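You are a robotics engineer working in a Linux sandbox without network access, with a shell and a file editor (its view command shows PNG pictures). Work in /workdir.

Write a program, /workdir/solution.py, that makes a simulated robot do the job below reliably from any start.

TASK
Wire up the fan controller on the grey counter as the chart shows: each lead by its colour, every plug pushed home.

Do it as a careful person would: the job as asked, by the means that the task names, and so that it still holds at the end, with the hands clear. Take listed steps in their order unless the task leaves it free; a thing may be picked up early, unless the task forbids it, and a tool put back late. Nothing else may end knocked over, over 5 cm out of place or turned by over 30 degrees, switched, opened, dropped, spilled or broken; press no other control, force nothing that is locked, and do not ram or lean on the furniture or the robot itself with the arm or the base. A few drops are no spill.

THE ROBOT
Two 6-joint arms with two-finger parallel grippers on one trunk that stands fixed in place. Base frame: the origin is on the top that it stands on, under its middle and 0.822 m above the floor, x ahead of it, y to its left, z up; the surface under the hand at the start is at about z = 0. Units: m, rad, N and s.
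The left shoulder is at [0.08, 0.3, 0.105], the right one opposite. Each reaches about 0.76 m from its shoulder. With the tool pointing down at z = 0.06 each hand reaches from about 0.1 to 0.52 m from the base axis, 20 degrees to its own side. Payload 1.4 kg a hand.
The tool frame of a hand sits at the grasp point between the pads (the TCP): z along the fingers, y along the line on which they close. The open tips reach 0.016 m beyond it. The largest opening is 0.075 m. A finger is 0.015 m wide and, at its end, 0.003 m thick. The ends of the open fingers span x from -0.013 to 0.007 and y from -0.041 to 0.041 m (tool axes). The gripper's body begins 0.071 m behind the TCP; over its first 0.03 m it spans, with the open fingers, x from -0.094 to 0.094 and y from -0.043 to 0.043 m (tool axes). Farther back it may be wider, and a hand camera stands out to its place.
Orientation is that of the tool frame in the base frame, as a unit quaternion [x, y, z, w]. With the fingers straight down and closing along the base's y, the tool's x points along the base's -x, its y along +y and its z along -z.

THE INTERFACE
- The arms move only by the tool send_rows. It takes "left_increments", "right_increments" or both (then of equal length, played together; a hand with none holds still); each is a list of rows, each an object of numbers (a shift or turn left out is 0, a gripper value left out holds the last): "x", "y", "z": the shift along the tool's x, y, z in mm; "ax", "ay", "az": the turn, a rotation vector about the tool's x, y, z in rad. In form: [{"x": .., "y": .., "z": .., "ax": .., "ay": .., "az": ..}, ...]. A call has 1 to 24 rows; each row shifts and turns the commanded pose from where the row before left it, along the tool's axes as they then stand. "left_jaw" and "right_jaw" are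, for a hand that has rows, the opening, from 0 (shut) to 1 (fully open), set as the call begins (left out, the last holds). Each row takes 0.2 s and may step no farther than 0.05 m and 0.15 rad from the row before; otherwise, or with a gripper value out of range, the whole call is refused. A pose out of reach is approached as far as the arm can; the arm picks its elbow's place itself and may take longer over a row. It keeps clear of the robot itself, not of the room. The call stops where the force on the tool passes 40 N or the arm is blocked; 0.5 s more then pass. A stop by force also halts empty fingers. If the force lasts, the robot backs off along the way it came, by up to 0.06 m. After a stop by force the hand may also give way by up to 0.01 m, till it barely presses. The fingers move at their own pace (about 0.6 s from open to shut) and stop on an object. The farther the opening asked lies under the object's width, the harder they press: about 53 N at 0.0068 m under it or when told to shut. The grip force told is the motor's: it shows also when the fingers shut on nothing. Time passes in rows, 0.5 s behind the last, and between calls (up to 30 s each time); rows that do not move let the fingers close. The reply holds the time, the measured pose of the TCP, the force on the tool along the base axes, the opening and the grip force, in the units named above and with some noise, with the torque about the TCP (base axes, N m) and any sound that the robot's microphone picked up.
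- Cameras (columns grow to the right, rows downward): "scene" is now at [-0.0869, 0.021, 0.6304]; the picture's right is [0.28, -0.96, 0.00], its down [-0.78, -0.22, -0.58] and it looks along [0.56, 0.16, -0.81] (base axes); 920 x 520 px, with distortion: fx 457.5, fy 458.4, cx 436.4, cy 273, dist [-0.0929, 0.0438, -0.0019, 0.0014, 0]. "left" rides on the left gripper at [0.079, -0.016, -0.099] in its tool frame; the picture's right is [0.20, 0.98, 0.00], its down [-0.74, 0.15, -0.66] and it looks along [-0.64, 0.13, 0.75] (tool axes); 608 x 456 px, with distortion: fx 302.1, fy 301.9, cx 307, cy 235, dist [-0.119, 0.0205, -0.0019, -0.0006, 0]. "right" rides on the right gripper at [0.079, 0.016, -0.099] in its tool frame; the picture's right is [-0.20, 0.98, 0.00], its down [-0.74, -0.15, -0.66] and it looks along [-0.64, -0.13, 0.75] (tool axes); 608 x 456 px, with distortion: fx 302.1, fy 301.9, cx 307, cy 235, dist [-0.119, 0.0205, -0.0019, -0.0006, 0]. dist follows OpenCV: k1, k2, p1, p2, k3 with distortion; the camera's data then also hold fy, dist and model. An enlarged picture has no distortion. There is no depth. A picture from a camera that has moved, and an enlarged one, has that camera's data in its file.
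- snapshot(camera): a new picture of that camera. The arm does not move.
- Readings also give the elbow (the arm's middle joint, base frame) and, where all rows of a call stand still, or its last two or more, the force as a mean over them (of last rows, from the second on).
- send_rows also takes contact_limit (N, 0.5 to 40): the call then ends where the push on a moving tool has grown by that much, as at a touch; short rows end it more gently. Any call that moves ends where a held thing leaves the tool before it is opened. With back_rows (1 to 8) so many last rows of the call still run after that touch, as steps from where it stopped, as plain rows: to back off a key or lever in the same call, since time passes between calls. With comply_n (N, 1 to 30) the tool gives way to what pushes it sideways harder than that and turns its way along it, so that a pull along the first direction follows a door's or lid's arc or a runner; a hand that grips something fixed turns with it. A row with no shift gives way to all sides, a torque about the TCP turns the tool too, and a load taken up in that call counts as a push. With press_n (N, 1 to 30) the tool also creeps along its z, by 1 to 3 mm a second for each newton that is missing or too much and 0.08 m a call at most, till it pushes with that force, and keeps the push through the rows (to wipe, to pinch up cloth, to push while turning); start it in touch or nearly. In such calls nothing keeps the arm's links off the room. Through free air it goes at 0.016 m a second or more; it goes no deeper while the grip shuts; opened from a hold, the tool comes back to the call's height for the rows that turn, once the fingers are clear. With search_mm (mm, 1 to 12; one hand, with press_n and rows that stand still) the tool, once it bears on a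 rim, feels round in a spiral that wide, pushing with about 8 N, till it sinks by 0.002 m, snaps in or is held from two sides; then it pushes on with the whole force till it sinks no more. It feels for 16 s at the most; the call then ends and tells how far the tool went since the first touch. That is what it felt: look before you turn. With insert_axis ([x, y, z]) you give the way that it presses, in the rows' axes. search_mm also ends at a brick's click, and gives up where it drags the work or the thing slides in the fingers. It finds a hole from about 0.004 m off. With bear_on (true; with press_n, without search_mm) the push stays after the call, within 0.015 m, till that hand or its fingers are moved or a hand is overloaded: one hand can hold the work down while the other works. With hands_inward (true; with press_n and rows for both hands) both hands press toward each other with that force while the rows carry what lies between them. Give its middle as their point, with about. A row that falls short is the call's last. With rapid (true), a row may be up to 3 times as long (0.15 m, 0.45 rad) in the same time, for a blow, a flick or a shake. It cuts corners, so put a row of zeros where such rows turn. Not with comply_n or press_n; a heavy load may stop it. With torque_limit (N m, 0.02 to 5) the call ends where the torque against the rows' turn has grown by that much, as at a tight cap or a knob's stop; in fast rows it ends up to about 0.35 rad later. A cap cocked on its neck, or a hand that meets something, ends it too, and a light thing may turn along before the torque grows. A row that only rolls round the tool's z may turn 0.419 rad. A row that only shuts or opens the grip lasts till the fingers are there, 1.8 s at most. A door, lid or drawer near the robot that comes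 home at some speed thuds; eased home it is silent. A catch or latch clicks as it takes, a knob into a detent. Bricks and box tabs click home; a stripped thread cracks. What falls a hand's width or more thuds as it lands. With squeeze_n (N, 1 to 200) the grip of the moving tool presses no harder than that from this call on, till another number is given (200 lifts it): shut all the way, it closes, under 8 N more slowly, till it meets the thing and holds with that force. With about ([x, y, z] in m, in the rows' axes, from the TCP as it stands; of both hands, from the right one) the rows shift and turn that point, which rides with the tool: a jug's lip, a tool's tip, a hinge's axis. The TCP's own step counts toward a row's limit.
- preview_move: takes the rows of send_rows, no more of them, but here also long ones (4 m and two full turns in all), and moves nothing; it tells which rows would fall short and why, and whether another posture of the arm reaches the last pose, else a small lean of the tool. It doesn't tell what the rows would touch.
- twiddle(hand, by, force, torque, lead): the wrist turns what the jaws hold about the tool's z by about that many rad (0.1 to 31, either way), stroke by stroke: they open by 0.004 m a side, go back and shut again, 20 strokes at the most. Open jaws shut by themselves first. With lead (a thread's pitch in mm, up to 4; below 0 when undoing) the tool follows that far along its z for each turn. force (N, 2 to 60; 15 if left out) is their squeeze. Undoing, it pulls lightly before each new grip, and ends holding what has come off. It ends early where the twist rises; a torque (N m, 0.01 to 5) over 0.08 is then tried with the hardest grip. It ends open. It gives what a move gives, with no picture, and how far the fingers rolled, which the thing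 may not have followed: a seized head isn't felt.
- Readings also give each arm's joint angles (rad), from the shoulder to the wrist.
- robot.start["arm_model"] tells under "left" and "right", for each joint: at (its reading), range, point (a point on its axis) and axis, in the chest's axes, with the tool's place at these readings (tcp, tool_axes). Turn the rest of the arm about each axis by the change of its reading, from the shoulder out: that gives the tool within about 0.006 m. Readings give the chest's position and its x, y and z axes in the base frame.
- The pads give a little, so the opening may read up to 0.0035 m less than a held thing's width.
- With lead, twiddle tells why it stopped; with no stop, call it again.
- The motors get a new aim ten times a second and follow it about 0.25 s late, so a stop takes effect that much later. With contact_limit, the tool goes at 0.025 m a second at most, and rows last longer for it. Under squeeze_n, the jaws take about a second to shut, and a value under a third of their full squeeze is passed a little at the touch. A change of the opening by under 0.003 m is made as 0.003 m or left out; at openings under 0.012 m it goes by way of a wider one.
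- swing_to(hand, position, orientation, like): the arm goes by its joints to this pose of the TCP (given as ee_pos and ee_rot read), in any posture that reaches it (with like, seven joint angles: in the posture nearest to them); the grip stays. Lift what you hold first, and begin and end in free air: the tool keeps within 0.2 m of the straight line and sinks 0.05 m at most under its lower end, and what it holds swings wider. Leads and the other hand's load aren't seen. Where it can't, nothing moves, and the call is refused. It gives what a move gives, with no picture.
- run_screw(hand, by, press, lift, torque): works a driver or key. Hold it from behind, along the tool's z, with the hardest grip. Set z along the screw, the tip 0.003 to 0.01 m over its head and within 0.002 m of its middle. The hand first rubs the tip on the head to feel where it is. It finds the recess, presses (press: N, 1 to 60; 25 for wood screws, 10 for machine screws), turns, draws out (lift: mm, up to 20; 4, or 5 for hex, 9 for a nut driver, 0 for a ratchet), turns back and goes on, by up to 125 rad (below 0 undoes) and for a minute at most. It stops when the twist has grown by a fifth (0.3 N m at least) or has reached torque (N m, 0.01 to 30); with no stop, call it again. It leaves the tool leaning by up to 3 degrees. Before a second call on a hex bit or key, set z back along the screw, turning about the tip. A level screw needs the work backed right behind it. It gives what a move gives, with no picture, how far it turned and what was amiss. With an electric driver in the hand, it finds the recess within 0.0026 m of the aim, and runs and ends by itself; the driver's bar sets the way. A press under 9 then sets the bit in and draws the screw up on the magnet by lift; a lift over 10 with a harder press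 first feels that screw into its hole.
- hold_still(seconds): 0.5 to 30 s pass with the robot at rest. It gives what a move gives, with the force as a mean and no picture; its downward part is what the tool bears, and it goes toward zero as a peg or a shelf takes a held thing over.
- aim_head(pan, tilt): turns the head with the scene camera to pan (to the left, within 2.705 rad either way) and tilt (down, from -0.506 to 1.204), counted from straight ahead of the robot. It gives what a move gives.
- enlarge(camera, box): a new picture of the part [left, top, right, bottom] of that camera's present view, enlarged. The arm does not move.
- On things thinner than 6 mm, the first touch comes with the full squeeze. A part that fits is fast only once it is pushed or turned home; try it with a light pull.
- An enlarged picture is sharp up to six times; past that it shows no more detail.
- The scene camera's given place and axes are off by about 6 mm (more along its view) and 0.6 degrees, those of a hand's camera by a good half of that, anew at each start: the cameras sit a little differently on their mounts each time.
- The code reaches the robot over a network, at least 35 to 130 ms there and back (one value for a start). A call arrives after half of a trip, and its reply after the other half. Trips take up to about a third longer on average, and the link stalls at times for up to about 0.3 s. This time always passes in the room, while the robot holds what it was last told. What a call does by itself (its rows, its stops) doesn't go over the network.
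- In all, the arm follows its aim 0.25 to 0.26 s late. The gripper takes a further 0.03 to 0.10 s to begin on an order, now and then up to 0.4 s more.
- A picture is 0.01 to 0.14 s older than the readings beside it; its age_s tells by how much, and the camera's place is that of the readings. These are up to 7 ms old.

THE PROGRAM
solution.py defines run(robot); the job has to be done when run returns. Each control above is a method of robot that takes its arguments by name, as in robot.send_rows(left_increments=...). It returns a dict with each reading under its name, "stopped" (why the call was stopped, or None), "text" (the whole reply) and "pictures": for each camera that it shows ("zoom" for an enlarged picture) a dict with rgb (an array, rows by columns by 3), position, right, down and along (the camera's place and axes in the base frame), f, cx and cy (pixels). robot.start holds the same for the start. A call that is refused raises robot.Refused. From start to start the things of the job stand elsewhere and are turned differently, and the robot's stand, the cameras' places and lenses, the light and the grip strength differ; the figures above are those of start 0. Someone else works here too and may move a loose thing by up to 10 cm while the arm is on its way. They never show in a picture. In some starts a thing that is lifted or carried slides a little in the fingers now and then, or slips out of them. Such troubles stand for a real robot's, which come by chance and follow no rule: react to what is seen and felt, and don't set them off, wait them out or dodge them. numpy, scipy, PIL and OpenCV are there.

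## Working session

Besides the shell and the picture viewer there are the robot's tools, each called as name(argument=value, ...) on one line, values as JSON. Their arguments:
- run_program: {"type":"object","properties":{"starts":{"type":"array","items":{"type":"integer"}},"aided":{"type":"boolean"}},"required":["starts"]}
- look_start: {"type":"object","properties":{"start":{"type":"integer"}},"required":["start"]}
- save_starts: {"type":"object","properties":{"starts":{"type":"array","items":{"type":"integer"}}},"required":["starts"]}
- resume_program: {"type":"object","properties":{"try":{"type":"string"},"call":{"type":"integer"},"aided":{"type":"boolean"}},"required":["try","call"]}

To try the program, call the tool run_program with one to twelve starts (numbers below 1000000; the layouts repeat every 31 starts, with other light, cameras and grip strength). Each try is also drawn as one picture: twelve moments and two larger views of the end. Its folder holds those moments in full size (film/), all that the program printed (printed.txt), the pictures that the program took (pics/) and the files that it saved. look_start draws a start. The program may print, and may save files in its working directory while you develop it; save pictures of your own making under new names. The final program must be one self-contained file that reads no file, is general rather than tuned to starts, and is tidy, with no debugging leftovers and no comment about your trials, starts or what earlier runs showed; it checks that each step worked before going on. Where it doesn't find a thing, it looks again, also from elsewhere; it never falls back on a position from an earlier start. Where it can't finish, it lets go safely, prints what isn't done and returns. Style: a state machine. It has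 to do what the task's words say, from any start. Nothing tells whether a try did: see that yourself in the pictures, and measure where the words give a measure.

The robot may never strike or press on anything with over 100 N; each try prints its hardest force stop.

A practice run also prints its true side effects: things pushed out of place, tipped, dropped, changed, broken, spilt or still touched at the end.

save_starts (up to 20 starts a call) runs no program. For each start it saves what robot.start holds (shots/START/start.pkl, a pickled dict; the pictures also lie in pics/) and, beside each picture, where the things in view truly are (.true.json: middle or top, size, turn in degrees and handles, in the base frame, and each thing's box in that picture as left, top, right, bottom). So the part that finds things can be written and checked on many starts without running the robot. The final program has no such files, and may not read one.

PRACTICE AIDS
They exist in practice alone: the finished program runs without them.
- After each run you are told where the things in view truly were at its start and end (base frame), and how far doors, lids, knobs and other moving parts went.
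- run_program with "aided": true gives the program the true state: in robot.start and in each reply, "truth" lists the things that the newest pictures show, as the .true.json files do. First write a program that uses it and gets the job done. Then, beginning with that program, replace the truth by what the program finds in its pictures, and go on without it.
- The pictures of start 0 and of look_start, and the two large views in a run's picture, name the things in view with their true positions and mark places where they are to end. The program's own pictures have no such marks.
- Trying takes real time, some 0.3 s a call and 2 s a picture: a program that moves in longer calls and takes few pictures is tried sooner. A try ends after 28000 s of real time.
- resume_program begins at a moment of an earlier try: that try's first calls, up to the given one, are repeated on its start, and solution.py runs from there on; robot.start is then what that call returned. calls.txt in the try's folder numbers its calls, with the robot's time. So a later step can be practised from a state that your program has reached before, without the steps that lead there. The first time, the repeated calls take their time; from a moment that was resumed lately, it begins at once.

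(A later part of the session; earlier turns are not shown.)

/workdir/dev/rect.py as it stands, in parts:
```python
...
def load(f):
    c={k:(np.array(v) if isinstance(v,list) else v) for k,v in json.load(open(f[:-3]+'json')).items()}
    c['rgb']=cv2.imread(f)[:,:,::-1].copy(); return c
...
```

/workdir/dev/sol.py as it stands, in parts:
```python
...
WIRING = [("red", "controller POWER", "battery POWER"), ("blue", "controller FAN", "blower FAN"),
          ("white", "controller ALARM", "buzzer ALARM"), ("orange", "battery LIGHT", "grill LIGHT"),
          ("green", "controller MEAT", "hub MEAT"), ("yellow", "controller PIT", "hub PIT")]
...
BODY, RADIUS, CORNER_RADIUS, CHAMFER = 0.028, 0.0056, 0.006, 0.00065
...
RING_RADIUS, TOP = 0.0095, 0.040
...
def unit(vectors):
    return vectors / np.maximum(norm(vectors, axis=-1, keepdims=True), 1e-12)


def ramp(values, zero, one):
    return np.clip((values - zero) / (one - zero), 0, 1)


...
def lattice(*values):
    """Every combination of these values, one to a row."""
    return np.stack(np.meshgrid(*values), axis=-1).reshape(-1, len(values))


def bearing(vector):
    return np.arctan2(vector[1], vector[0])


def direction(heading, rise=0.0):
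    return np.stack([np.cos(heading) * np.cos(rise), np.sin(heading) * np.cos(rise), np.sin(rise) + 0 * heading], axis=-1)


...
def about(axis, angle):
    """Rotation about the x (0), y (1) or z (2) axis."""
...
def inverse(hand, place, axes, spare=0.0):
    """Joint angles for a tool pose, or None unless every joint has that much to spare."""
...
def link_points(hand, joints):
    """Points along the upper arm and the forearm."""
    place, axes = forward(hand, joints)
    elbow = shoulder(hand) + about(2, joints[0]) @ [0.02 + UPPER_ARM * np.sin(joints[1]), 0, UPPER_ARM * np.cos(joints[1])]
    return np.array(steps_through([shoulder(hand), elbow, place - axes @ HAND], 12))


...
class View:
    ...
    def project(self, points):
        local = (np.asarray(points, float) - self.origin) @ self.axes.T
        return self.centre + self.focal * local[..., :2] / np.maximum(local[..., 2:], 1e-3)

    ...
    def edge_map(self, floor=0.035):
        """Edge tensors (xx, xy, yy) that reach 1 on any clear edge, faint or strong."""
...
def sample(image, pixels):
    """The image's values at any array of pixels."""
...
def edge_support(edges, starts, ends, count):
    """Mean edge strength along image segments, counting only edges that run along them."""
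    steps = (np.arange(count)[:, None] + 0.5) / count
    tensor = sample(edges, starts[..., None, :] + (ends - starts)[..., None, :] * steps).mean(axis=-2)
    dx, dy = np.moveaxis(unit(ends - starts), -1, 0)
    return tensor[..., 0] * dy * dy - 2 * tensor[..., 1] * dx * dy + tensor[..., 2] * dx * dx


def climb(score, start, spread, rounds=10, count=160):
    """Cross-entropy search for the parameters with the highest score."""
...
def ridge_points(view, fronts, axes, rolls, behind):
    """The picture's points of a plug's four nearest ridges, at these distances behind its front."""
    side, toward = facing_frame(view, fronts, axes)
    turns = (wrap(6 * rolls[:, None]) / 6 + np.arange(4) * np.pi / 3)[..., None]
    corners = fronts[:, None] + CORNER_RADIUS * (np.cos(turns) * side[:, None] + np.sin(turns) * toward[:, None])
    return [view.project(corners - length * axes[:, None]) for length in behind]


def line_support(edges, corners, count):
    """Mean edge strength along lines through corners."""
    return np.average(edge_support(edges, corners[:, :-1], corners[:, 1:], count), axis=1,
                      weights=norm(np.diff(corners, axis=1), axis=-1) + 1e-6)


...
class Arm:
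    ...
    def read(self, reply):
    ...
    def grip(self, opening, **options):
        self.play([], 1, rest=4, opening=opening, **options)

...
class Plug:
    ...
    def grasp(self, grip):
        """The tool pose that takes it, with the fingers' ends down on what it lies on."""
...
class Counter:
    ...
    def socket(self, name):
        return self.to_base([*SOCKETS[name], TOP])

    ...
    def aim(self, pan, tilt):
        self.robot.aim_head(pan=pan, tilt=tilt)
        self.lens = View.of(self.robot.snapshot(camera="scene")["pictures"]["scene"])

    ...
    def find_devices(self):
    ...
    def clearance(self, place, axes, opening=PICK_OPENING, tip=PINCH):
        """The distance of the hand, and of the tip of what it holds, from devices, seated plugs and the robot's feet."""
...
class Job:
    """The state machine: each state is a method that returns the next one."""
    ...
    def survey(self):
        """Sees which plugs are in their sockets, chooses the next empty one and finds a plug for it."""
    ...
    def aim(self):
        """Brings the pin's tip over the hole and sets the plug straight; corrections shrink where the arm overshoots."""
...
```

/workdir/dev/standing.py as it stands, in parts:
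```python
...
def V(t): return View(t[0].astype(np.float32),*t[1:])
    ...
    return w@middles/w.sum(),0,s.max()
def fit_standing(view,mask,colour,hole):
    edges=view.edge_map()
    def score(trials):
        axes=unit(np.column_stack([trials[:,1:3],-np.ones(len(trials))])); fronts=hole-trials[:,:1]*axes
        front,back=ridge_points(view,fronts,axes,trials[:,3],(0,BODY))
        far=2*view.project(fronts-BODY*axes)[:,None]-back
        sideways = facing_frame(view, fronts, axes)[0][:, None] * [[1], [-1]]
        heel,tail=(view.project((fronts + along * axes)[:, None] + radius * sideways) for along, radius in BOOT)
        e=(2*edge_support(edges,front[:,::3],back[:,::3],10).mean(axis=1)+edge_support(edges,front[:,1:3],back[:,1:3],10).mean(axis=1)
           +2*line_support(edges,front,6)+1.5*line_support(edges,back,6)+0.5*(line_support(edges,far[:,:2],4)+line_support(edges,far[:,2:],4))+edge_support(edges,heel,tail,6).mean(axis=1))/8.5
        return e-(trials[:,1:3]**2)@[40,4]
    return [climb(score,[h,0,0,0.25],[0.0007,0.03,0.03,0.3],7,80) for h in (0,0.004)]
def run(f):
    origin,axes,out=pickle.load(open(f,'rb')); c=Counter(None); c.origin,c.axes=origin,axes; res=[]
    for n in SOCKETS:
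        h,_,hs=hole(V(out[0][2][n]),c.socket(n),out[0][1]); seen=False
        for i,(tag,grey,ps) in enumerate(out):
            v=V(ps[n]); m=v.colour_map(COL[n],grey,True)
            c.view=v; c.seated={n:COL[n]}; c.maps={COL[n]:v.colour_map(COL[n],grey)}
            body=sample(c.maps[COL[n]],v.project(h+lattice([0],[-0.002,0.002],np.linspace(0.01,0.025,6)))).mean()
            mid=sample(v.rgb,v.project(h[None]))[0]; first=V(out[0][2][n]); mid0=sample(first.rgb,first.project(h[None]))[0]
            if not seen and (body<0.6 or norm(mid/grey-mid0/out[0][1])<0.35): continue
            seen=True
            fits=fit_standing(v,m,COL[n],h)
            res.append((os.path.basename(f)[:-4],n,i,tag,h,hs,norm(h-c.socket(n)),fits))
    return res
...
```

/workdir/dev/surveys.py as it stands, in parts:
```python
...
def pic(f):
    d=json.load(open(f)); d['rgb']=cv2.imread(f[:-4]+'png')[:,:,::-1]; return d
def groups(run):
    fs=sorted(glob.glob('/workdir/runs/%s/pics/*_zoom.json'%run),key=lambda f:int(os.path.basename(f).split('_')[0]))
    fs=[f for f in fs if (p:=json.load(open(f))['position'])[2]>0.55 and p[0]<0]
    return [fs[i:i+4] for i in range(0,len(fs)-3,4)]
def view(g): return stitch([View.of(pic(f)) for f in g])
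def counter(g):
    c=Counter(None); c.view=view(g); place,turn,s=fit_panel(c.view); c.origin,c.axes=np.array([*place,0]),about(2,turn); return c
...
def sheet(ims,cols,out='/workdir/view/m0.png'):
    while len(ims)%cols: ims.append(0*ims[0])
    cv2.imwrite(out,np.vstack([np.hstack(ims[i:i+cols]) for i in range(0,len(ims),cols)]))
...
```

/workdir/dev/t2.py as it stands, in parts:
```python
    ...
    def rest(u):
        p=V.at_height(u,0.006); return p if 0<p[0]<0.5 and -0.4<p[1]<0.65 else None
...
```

View /workdir/view/m0.png

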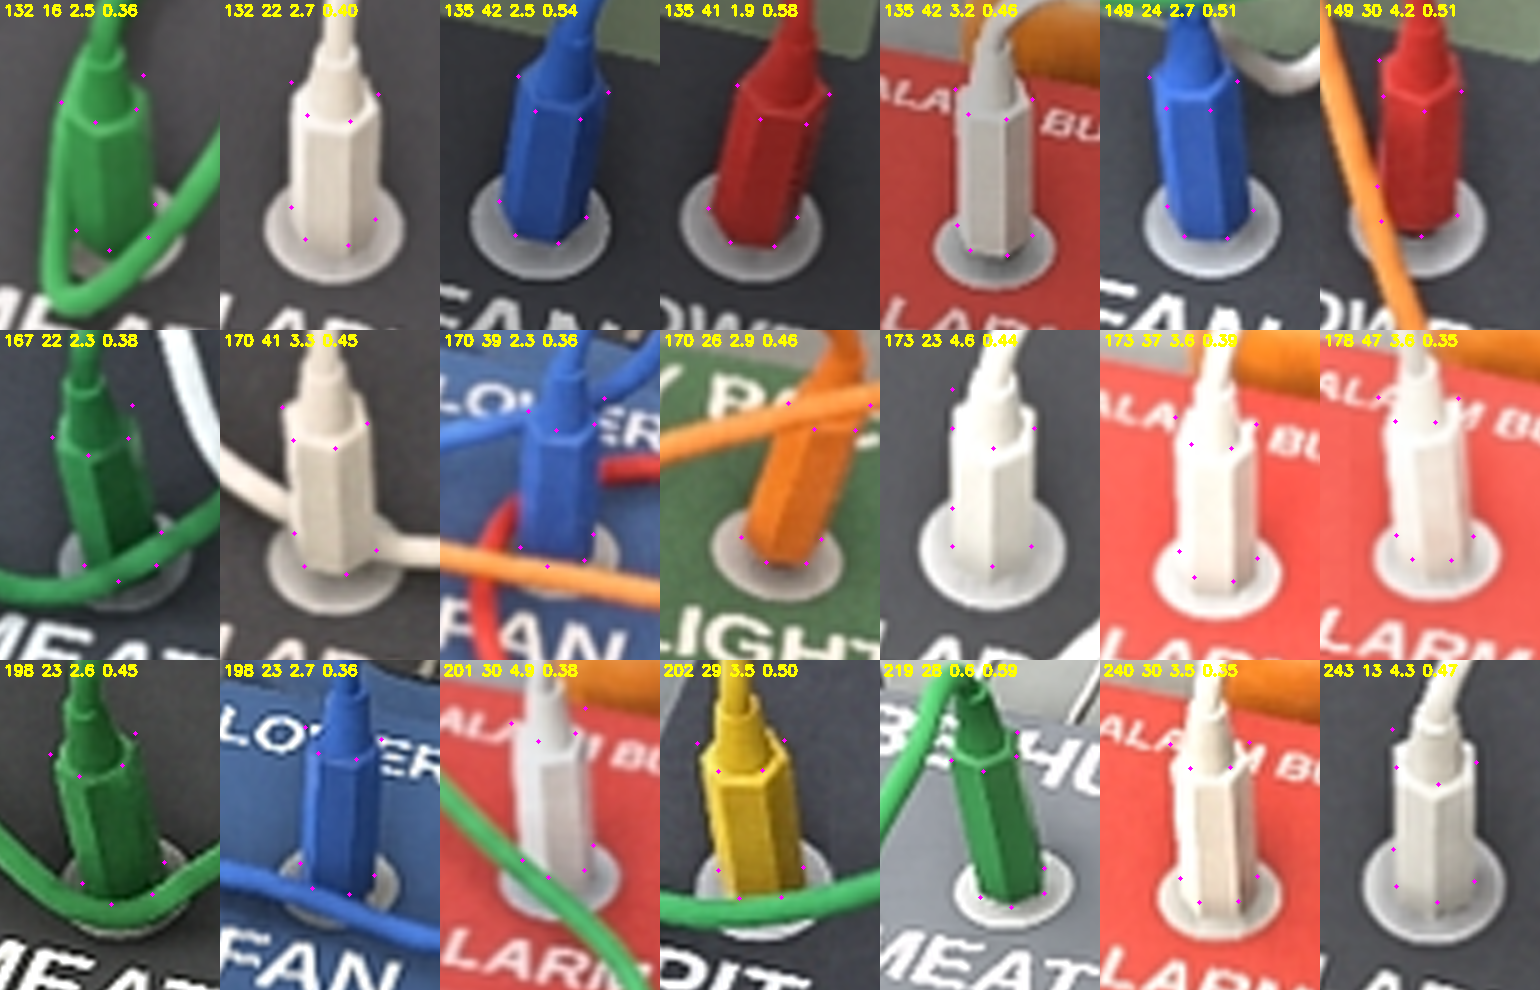

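```bash
cd /workdir; python - <<'EOF'
s=open('dev/standing.py').read()
a=s.index('def fit_standing'); b=s.index('def run(f)')
s=s[:a]+'''def fit_standing(view,mask,colour,hole):
    edges=view.edge_map(FLOOR)
    def parts(trials):
        axes=unit(np.column_stack([trials[:,1:3],-np.ones(len(trials))])); fronts=hole-trials[:,:1]*axes
        front,back=ridge_points(view,fronts,axes,trials[:,3],(0,BODY))
        return line_support(edges,front,6),edge_support(edges,front,back,10).mean(axis=1),line_support(edges,back,6)
    def score(trials,lo,hi):
        f,s,b=parts(trials)
        return (2*f+3*s+b)/6-(trials[:,1:3]**2)@[6,2]-200*abs(trials[:,0]-np.clip(trials[:,0],lo,hi))
    fits=[climb(lambda t:score(t,lo,hi),[(lo+hi)/2,0,0,0.25],[(hi-lo)/3,0.03,0.03,0.3],7,80) for lo,hi in ((-0.001,0.001),(0.002,0.007))]
    toward=bearing(view.origin-hole)
    arc=lambda r,a=0.8:view.project(hole+r*direction(toward+np.linspace(-a,a,9)))[None]
    rim=line_support(edges,arc(RING_RADIUS),3)[0]
    bare=np.vstack([sample(view.rgb/GREY[0],arc(r,0.5))[0] for r in (0.0048,0.006,0.007,0.008)])
    return [(p,s,[x[0] for x in parts(p[None])]) for p,s in fits]+[(rim,bare)]
FLOOR=0.035; GREY=[0]
'''+s[b:]
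s=s.replace("fits=fit_standing","GREY[0]=grey; fits=fit_standing")
open('dev/standing.py','w').write(s)
EOF
export OMP_NUM_THREADS=1 OPENBLAS_NUM_THREADS=1; python dev/standing.py 0; cat > /tmp/an.py <<'EOF'
import pickle,numpy as np,collections
res=pickle.load(open('/tmp/standing.pkl','rb'))
seq=collections.defaultdict(list)
for r in res:
    home,up,(rim,bare)=r[7]; sat=(1-bare.min(axis=1)/bare.max(axis=1))
    seq[r[0],r[1]].append((r[2],up[0][0]*1000,up[1],up[1]-home[1],up[2][0],home[2][0],rim,np.percentile(sat,90)))
for k,v in seq.items():
    hi=[x for x in v if x[3]>0.03 and x[2]>0.3]
    if hi: x=max(hi,key=lambda x:x[3]); print(k[0][:3],k[0][9:],'%-16s'%k[1],'%2d/%2d'%(len(hi),len(v)),'%2d: h %.1f s %.2f d %.2f f %.2f f0 %.2f rim %.2f sat %.2f'%x)
EOF
python /tmp/an.py
```

```text
7072 60.87039494514465
066 129 buzzer ALARM      1/19 29: h 2.6 s 0.37 d 0.03 f 0.17 f0 0.06 rim 0.76 sat 0.10
066 135 controller ALARM  5/29 40: h 5.0 s 0.44 d 0.07 f 0.25 f0 0.06 rim 0.09 sat 0.77
066 135 controller FAN   13/35 33: h 2.2 s 0.55 d 0.05 f 0.71 f0 0.62 rim 0.73 sat 0.07
066 135 hub MEAT          1/24 40: h 3.3 s 0.31 d 0.14 f 0.46 f0 0.10 rim 0.01 sat 0.12
066 135 buzzer ALARM      1/27 42: h 3.8 s 0.39 d 0.07 f 0.28 f0 0.14 rim 0.72 sat 0.09
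066 135 blower FAN        1/31 42: h 3.4 s 0.38 d 0.09 f 0.46 f0 0.22 rim 0.72 sat 0.10
066 149 controller FAN    1/38 24: h 2.1 s 0.54 d 0.04 f 0.67 f0 0.65 rim 0.76 sat 0.08
066 149 controller POWER  2/41 30: h 3.3 s 0.51 d 0.08 f 0.61 f0 0.46 rim 0.50 sat 0.67
066 149 battery POWER     1/39 23: h 5.3 s 0.51 d 0.10 f 0.63 f0 0.31 rim 0.27 sat 0.64
067 166 buzzer ALARM     13/14 20: h 3.4 s 0.38 d 0.05 f 0.19 f0 0.02 rim 0.67 sat 0.09
067 167 controller MEAT   3/21 21: h 7.0 s 0.42 d 0.07 f 0.46 f0 0.24 rim 0.54 sat 0.46
067 170 controller ALARM 32/32 22: h 3.6 s 0.44 d 0.15 f 0.52 f0 0.12 rim 0.45 sat 0.05
067 170 blower FAN        6/33 29: h 2.9 s 0.37 d 0.08 f 0.60 f0 0.28 rim 0.64 sat 0.63
067 170 battery LIGHT     3/24 23: h 2.8 s 0.54 d 0.04 f 0.64 f0 0.54 rim 0.45 sat 0.16
067 173 controller ALARM  1/16 23: h 5.4 s 0.44 d 0.03 f 0.22 f0 0.11 rim 0.73 sat 0.05
067 181 controller ALARM  3/17 11: h 5.8 s 0.39 d 0.04 f 0.19 f0 0.05 rim 0.56 sat 0.06
067 181 controller POWER  1/21 12: h 6.0 s 0.33 d 0.04 f 0.37 f0 0.25 rim 0.56 sat 0.55
067 182 buzzer ALARM      1/17 25: h 3.4 s 0.33 d 0.03 f 0.19 f0 0.02 rim 0.70 sat 0.12
069 187 controller POWER  1/23 10: h 4.6 s 0.39 d 0.06 f 0.60 f0 0.38 rim 0.29 sat 0.09
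069 193 controller ALARM  2/13 12: h 4.1 s 0.39 d 0.06 f 0.26 f0 0.04 rim 0.78 sat 0.07
069 193 buzzer ALARM      8/11 20: h 6.9 s 0.38 d 0.04 f 0.21 f0 0.04 rim 0.79 sat 0.10
069 198 controller MEAT   4/ 5 21: h 2.9 s 0.43 d 0.10 f 0.50 f0 0.23 rim 0.58 sat 0.56
069 198 buzzer ALARM      1/10 23: h 6.9 s 0.39 d 0.03 f 0.20 f0 0.10 rim 0.63 sat 0.10
069 198 blower FAN        4/12 12: h 2.9 s 0.41 d 0.04 f 0.37 f0 0.21 rim 0.31 sat 0.67
069 201 buzzer ALARM      3/16 30: h 7.0 s 0.37 d 0.04 f 0.26 f0 0.15 rim 0.39 sat 0.52
069 202 controller PIT    2/ 3 27: h 4.9 s 0.45 d 0.07 f 0.45 f0 0.18 rim 0.41 sat 0.58
069 207 controller ALARM  4/13 15: h 3.6 s 0.42 d 0.04 f 0.23 f0 0.09 rim 0.72 sat 0.11
069 210 buzzer ALARM      4/12 25: h 3.1 s 0.37 d 0.04 f 0.18 f0 0.02 rim 0.64 sat 0.11
069 215 controller ALARM  5/25 30: h 7.0 s 0.36 d 0.07 f 0.38 f0 0.11 rim 0.75 sat 0.11
073 219 hub MEAT          1/ 7 30: h 7.0 s 0.43 d 0.12 f 0.54 f0 0.21 rim 0.63 sat 0.02
073 221 controller MEAT   2/17 28: h 3.5 s 0.44 d 0.04 f 0.47 f0 0.25 rim 0.60 sat 0.56
073 222 controller ALARM  1/15 19: h 4.5 s 0.31 d 0.05 f 0.19 f0 0.05 rim 0.86 sat 0.06
073 222 buzzer ALARM      5/11 19: h 4.5 s 0.40 d 0.03 f 0.15 f0 0.03 rim 0.82 sat 0.07
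073 228 controller FAN   18/23 18: h 3.4 s 0.61 d 0.15 f 0.70 f0 0.37 rim 0.69 sat 0.03
073 231 buzzer ALARM      4/ 9 18: h 7.0 s 0.33 d 0.04 f 0.22 f0 0.08 rim 0.60 sat 0.10
073 243 controller ALARM 10/15 12: h 4.5 s 0.48 d 0.07 f 0.33 f0 0.10 rim 0.77 sat 0.06
```

```bash
cd /workdir; export OMP_NUM_THREADS=1 OPENBLAS_NUM_THREADS=1; sed -i 's/FLOOR=0.035/FLOOR=0.012/' dev/standing.py; python dev/standing.py 0; python /tmp/an.py | grep ALARM; python - <<'EOF'
import sys; sys.path.insert(0,'/workdir/dev')
from standing import *
import collections
res=pickle.load(open('/tmp/standing.pkl','rb')); cache={}; seq=collections.defaultdict(list); allv=collections.defaultdict(list)
for r in res:
    if 'ALARM' in r[1]: continue
    if r[0] not in cache: cache.clear(); cache[r[0]]=pickle.load(open('/tmp/cut/%s.pkl'%r[0],'rb'))
    tag,grey,ps=cache[r[0]][2][r[2]]; v=V(ps[r[1]]); hole=r[4]; t=bearing(v.origin-hole)
    pts=hole+lattice(np.linspace(0,0.0075,31),np.linspace(-0.002,0.002,5),[0])@about(2,t).T
    rgb=sample(v.rgb/grey,v.project(pts)).reshape(5,31,3); sat=1-rgb.min(axis=2)/rgb.max(axis=2)
    bare=0.0075*(1-ramp(sat,0.25,0.45).mean())
    rise=(bare-0.0021)*(v.origin-hole)[2]/norm((v.origin-hole)[:2])
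    seq[r[0],r[1]].append((r[2],rise*1000,sat[:,-8:].max())); allv[r[1]].append(rise*1000)
for n,a in allv.items(): print('%-17s'%n,np.percentile(a,[10,50,90,97]).round(1))
for k,v in seq.items():
    hi=[x for x in v if x[1]>1.5]
    if hi: print(k[0][:3],k[0][9:],'%-16s'%k[1],'%2d/%2d'%(len(hi),len(v)),' '.join('%d:%.1f'%x[:2] for x in hi[:8]),'last %.1f'%v[-1][1])
EOF
```

```text
7072 48.03166890144348
066 129 buzzer ALARM      1/19 29: h 2.6 s 0.37 d 0.03 f 0.17 f0 0.06 rim 0.76 sat 0.10
066 135 controller ALARM  5/29 40: h 5.0 s 0.44 d 0.07 f 0.25 f0 0.06 rim 0.09 sat 0.77
066 135 buzzer ALARM      1/27 42: h 3.8 s 0.39 d 0.07 f 0.29 f0 0.14 rim 0.72 sat 0.09
067 157 controller ALARM  1/22 30: h 4.0 s 0.35 d 0.03 f 0.21 f0 0.13 rim 0.72 sat 0.08
067 166 buzzer ALARM     13/14 20: h 3.5 s 0.39 d 0.05 f 0.19 f0 0.02 rim 0.67 sat 0.09
067 170 controller ALARM 32/32 22: h 3.6 s 0.44 d 0.15 f 0.52 f0 0.12 rim 0.45 sat 0.05
067 173 controller ALARM  1/16 23: h 5.4 s 0.44 d 0.03 f 0.23 f0 0.11 rim 0.73 sat 0.05
067 181 controller ALARM  3/17 11: h 4.9 s 0.39 d 0.04 f 0.20 f0 0.05 rim 0.56 sat 0.06
067 182 buzzer ALARM      1/17 25: h 3.4 s 0.34 d 0.03 f 0.19 f0 0.02 rim 0.70 sat 0.12
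069 193 controller ALARM  2/13 12: h 4.1 s 0.39 d 0.06 f 0.26 f0 0.04 rim 0.78 sat 0.07
069 193 buzzer ALARM      8/11 20: h 7.0 s 0.38 d 0.04 f 0.21 f0 0.04 rim 0.79 sat 0.10
069 198 buzzer ALARM      1/10 23: h 6.9 s 0.39 d 0.03 f 0.20 f0 0.10 rim 0.63 sat 0.10
069 201 buzzer ALARM      2/16 30: h 7.0 s 0.37 d 0.04 f 0.26 f0 0.15 rim 0.39 sat 0.52
069 207 controller ALARM  4/13 15: h 3.6 s 0.42 d 0.04 f 0.24 f0 0.09 rim 0.72 sat 0.11
069 210 buzzer ALARM      5/12 25: h 3.0 s 0.37 d 0.04 f 0.17 f0 0.02 rim 0.64 sat 0.11
069 215 controller ALARM  5/25 30: h 7.0 s 0.36 d 0.07 f 0.38 f0 0.11 rim 0.75 sat 0.11
073 222 controller ALARM  1/15 19: h 4.6 s 0.31 d 0.05 f 0.20 f0 0.05 rim 0.86 sat 0.06
073 222 buzzer ALARM      7/11 19: h 4.3 s 0.40 d 0.03 f 0.15 f0 0.03 rim 0.82 sat 0.07
073 231 buzzer ALARM      4/ 9 18: h 6.9 s 0.33 d 0.04 f 0.23 f0 0.08 rim 0.60 sat 0.10
073 243 controller ALARM 10/15 12: h 4.5 s 0.48 d 0.07 f 0.34 f0 0.10 rim 0.77 sat 0.06
controller PIT    [-0.3 -0.   0.3  1. ]
controller MEAT   [-0.   0.9  1.4  1.7]
controller FAN    [0.1 0.4 1.4 3.5]
controller POWER  [-0.1  0.2  0.6  7.6]
hub PIT           [-0.3 -0.   0.2  0.2]
hub MEAT          [0.3 0.7 1.7 1.8]
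blower FAN        [-0.2  0.2  0.7  1.2]
battery POWER     [-0.2  0.   0.4  3.8]
battery LIGHT     [-0.4 -0.2  0.1  5.1]
grill LIGHT       [-0.5 -0.3  0.1  0.9]
066 135 controller PIT    5/22 23:6.8 24:6.8 25:6.8 26:6.8 27:6.8 last -0.1
066 135 controller MEAT   5/25 23:7.1 24:7.1 25:7.1 26:7.1 27:7.1 last 1.2
066 135 controller FAN   31/35 12:2.1 13:2.1 14:2.0 15:2.1 16:2.0 17:2.0 18:2.0 19:2.0 last 2.6
066 135 controller POWER 18/37 23:7.5 24:7.5 25:7.5 26:7.5 27:7.5 29:1.6 30:1.6 31:1.6 last 1.5
066 135 hub PIT           1/21 40:4.6 last 0.1
066 135 hub MEAT          1/24 40:4.8 last 0.5
066 135 blower FAN        2/31 40:5.3 42:3.8 last 3.8
066 135 battery POWER     1/36 40:5.2 last 0.0
066 135 battery LIGHT     1/14 40:5.1 last -0.3
066 149 controller MEAT   4/33 27:1.5 28:1.6 46:1.6 47:1.7 last 1.7
066 149 controller FAN   19/38 16:1.6 17:1.6 18:1.7 23:2.7 24:2.7 25:2.5 26:1.7 28:1.8 last 1.5
066 149 controller POWER 14/41 27:1.6 29:2.9 30:2.3 31:7.6 32:7.6 33:7.6 34:7.6 35:7.6 last 0.5
066 149 hub MEAT         15/32 25:1.5 26:1.6 27:2.0 28:1.6 31:1.8 32:1.7 33:1.7 34:1.7 last 2.0
066 149 blower FAN        5/36 43:1.9 44:2.0 45:3.6 46:3.7 47:3.6 last 3.6
066 149 battery POWER    11/39 37:3.7 38:3.5 39:3.4 40:3.1 41:3.5 42:4.0 43:4.2 44:3.6 last 4.3
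067 167 hub MEAT         19/20 21:1.6 22:1.7 23:1.6 24:1.8 25:1.7 26:1.8 27:1.8 28:1.7 last 1.8
067 169 controller FAN   10/22 21:2.3 23:5.1 24:5.1 25:5.1 26:5.1 27:5.1 28:5.1 29:5.1 last 5.1
067 169 blower FAN        3/21 12:5.4 13:5.4 14:5.4 last 0.5
067 170 controller MEAT   4/20 27:1.6 28:1.5 29:1.5 30:1.6 last 1.3
067 170 hub MEAT          8/15 31:1.6 32:1.6 34:1.6 35:1.5 37:1.5 38:1.6 40:1.5 41:1.7 last 1.7
067 170 battery LIGHT    19/24 23:1.8 24:1.8 25:1.8 26:1.9 27:5.1 28:5.1 29:5.1 30:5.1 last 5.1
067 170 grill LIGHT       3/21 23:4.9 24:4.9 25:4.9 last 0.9
067 173 controller MEAT   1/ 8 30:1.5 last 1.4
067 173 controller FAN    1/21 17:1.5 last 1.2
067 178 controller MEAT  10/22 38:1.6 39:1.6 40:1.7 41:1.7 42:1.7 43:1.7 44:1.7 45:1.7 last 1.8
067 178 controller POWER 22/42 17:8.3 18:8.3 19:8.3 27:8.3 28:8.3 29:8.3 30:8.3 31:8.3 last 8.3
067 178 battery POWER    25/41 17:5.6 18:5.6 19:5.6 20:5.6 21:5.6 27:5.6 28:5.6 29:5.6 last 5.6
067 181 controller MEAT   8/ 9 20:1.6 21:1.7 22:1.6 23:1.6 24:1.6 25:1.5 26:1.6 27:1.5 last 1.5
067 181 controller POWER  1/21 12:3.3 last 0.4
069 187 controller POWER  1/23 10:4.5 last 0.2
069 193 controller FAN    1/16 12:6.9 last 0.6
069 193 blower FAN        2/17 7:1.9 8:1.9 last 0.6
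069 201 blower FAN        2/23 9:2.7 10:2.8 last 0.6
069 205 blower FAN        1/20 9:1.6 last -0.2
069 215 controller MEAT   3/ 8 29:1.6 30:1.5 32:1.5 last 1.4
073 217 controller FAN    2/14 11:5.0 12:6.9 last 0.8
073 219 hub MEAT          5/ 7 28:1.8 29:2.5 30:4.5 31:4.5 32:4.5 last 0.8
073 222 controller FAN    1/19 17:4.2 last 0.5
073 222 controller POWER  1/22 18:3.1 last 0.1
073 228 controller FAN   18/23 18:3.7 19:3.7 20:3.7 21:3.7 22:3.5 23:3.5 24:3.5 25:3.5 last 3.5
073 228 controller POWER  3/28 22:1.8 23:5.5 24:5.4 last 0.5
073 231 blower FAN        2/14 8:3.0 9:3.0 last 0.4
```

```bash
cd /workdir; python - <<'EOF'
import sys; sys.path.insert(0,'dev')
from surveys import *
gs=groups('073_start228'); ims=[]
for g in gs:
    t=int(os.path.basename(g[0]).split('_')[0])
    if t in(749,835,868,910):
        v=view(g); im=cv2.resize(np.clip(v.rgb[100:900,250:1450,::-1],0,255).astype(np.uint8),(750,500),interpolation=cv2.INTER_AREA); cv2.putText(im,str(t),(5,25),0,0.8,(0,255,255),2); ims.append(im)
sheet(ims,2)
EOF
ls runs/073_start228/pics | grep png | sort -n | awk -F_ '$1>=868 && $1<=912' | tr '\n' ' '
```

```text
868_zoom.png 869_zoom.png 870_zoom.png 871_zoom.png 874_zoom.png 876_zoom.png 883_zoom.png 891_zoom.png 902_zoom.png 910_zoom.png 911_zoom.png 912_zoom.png 
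```

View /workdir/view/m0.png

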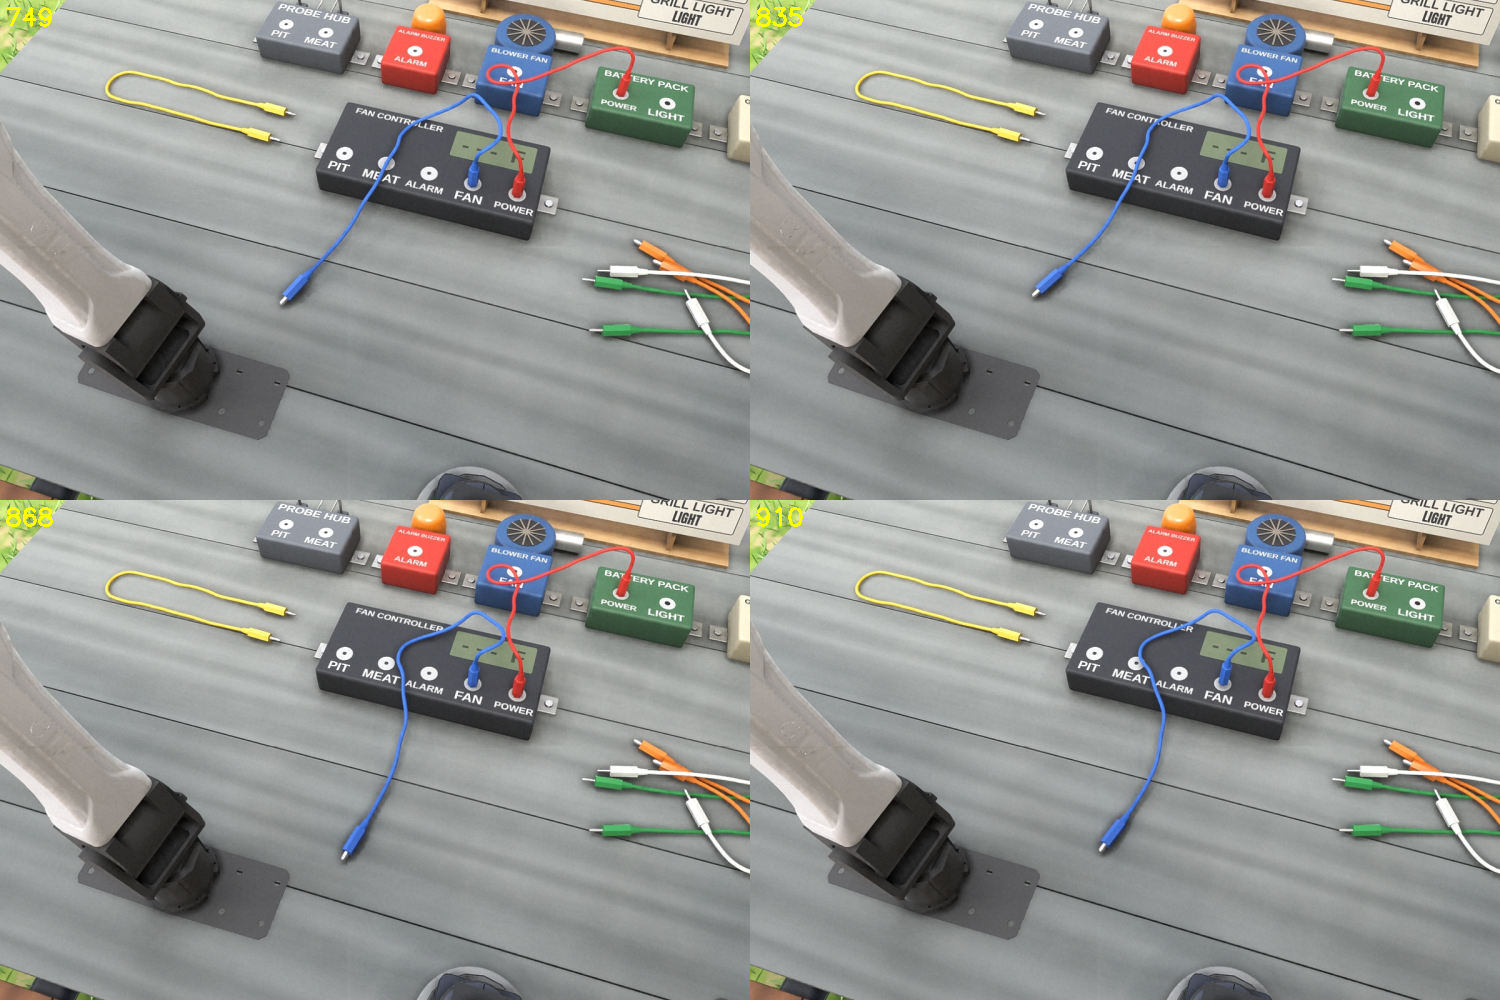

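```bash
cd /workdir; cat > dev/replan.py <<'EOF'
import sys,pickle; sys.path.insert(0,'/workdir/dev')
from surveys import *
np.set_printoptions(precision=3,suppress=True)
def job(run,tag,seated):
    gs=groups(run); R='/workdir/runs/%s/pics/'%run
    class Robot:
        Refused=KeyError
        start=pickle.load(open('/workdir/shots/0/start.pkl','rb'))
        q=gs[0]+[g for g in gs if os.path.basename(g[0]).startswith('%03d_'%tag)][0]*9
        def aim_head(s,**k): pass
        def snapshot(s,**k): return {'pictures':{'scene':pic(sorted(glob.glob(R+'*_scene.json'))[1])}}
        def enlarge(s,**k): return {'pictures':{'zoom':pic(s.q.pop(0))}}
    j=Job(Robot())
    for a in j.arms.values(): a.parked=True
    j.counter.aim(0,0); j.counter.find_devices(); j.clearings=0
    COL={s:c for c,*e in WIRING for s in e}
    j.counter.seated={n:COL[n] for n in seated}; return j
if __name__=='__main__':
  for tag in (749,868):
    j=job('073_start228',tag,['controller POWER','battery POWER','controller FAN'])
    for k in range(2):
        s=j.survey(); p=j.plan; place,axes=p.plug.grasp(p.grip); c=j.counter
        print(tag,s.__name__,p.cost,p.plug.centre,np.degrees(p.plug.heading),p.grip,p.rest and p.rest.centre,'room',c.clearance(place,axes),'joints',inverse(p.grip.hand,place,axes))
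        pts=link_points(p.grip.hand,inverse(p.grip.hand,place,axes)); print('  wrist',pts[-1],'hand back',place+axes@[-0.044,0,-0.13], 'socket',c.socket('controller FAN'))
EOF
python dev/replan.py; python - <<'EOF'
import cv2,numpy as np
R='/workdir/runs/073_start228/'
import glob
print(sorted(glob.glob(R+'film/*')))
ims=[cv2.resize(cv2.imread(R+'pics/%d_zoom.png'%n),(456,342)) for n in (874,876,883,891,902)]
f=cv2.imread(sorted(glob.glob(R+'film/*'))[7]); ims.append(cv2.resize(f[:390,150:670],(456,342)))
cv2.imwrite('/workdir/view/m0.png',np.vstack([np.hstack(ims[:3]),np.hstack(ims[3:])]))
EOF
```

```text
749 pick 1.522245087248843 [0.168 0.228 0.007] 157.75430474820186 Grip(hand='left', tilt=np.float64(0.418879020478639), roll=-0.25, flipped=False) None room 0.008953409592336214 joints [-0.631  0.232  2.18   1.199 -0.122 -0.325]
  wrist [0.266 0.149 0.153] hand back [0.256 0.163 0.122] socket [0.324 0.077 0.04 ]
749 pick 1.97403197189153 [0.168 0.228 0.007] 157.75430474820186 Grip(hand='left', tilt=np.float64(0.418879020478639), roll=0, flipped=False) None room 0.002568442627977608 joints [-0.492  0.191  2.215  1.153  0.042 -0.095]
  wrist [0.279 0.182 0.155] hand back [0.266 0.188 0.122] socket [0.324 0.077 0.04 ]
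868 pick 0.890333420448534 [0.13  0.15  0.006] 167.9410475691537 Grip(hand='left', tilt=np.float64(0.5759586531581287), roll=0, flipped=False) None room 0.016225576662599422 joints [-0.71   0.353  2.107  1.199  0.264 -0.429]
  wrist [0.269 0.12  0.136] hand back [0.25  0.125 0.106] socket [0.324 0.077 0.04 ]
868 pick 1.3374573102523808 [0.13  0.15  0.006] 167.9410475691537 Grip(hand='left', tilt=np.float64(0.418879020478639), roll=0, flipped=False) None room 0.032603375751440775 joints [-0.749  0.207  2.195  1.105  0.21  -0.5  ]
  wrist [0.248 0.125 0.154] hand back [0.234 0.128 0.121] socket [0.324 0.077 0.04 ]
['/workdir/runs/073_start228/film/00_0s.png', '/workdir/runs/073_start228/film/01_55s.png', '/workdir/runs/073_start228/film/02_141s.png', '/workdir/runs/073_start228/film/03_220s.png', '/workdir/runs/073_start228/film/04_358s.png', '/workdir/runs/073_start228/film/05_702s.png', '/workdir/runs/073_start228/film/06_866s.png', '/workdir/runs/073_start228/film/07_1182s.png', '/workdir/runs/073_start228/film/08_1456s.png', '/workdir/runs/073_start228/film/09_1794s.png', '/workdir/runs/073_start228/film/10_2462s.png', '/workdir/runs/073_start228/film/11_2727s.png']
```

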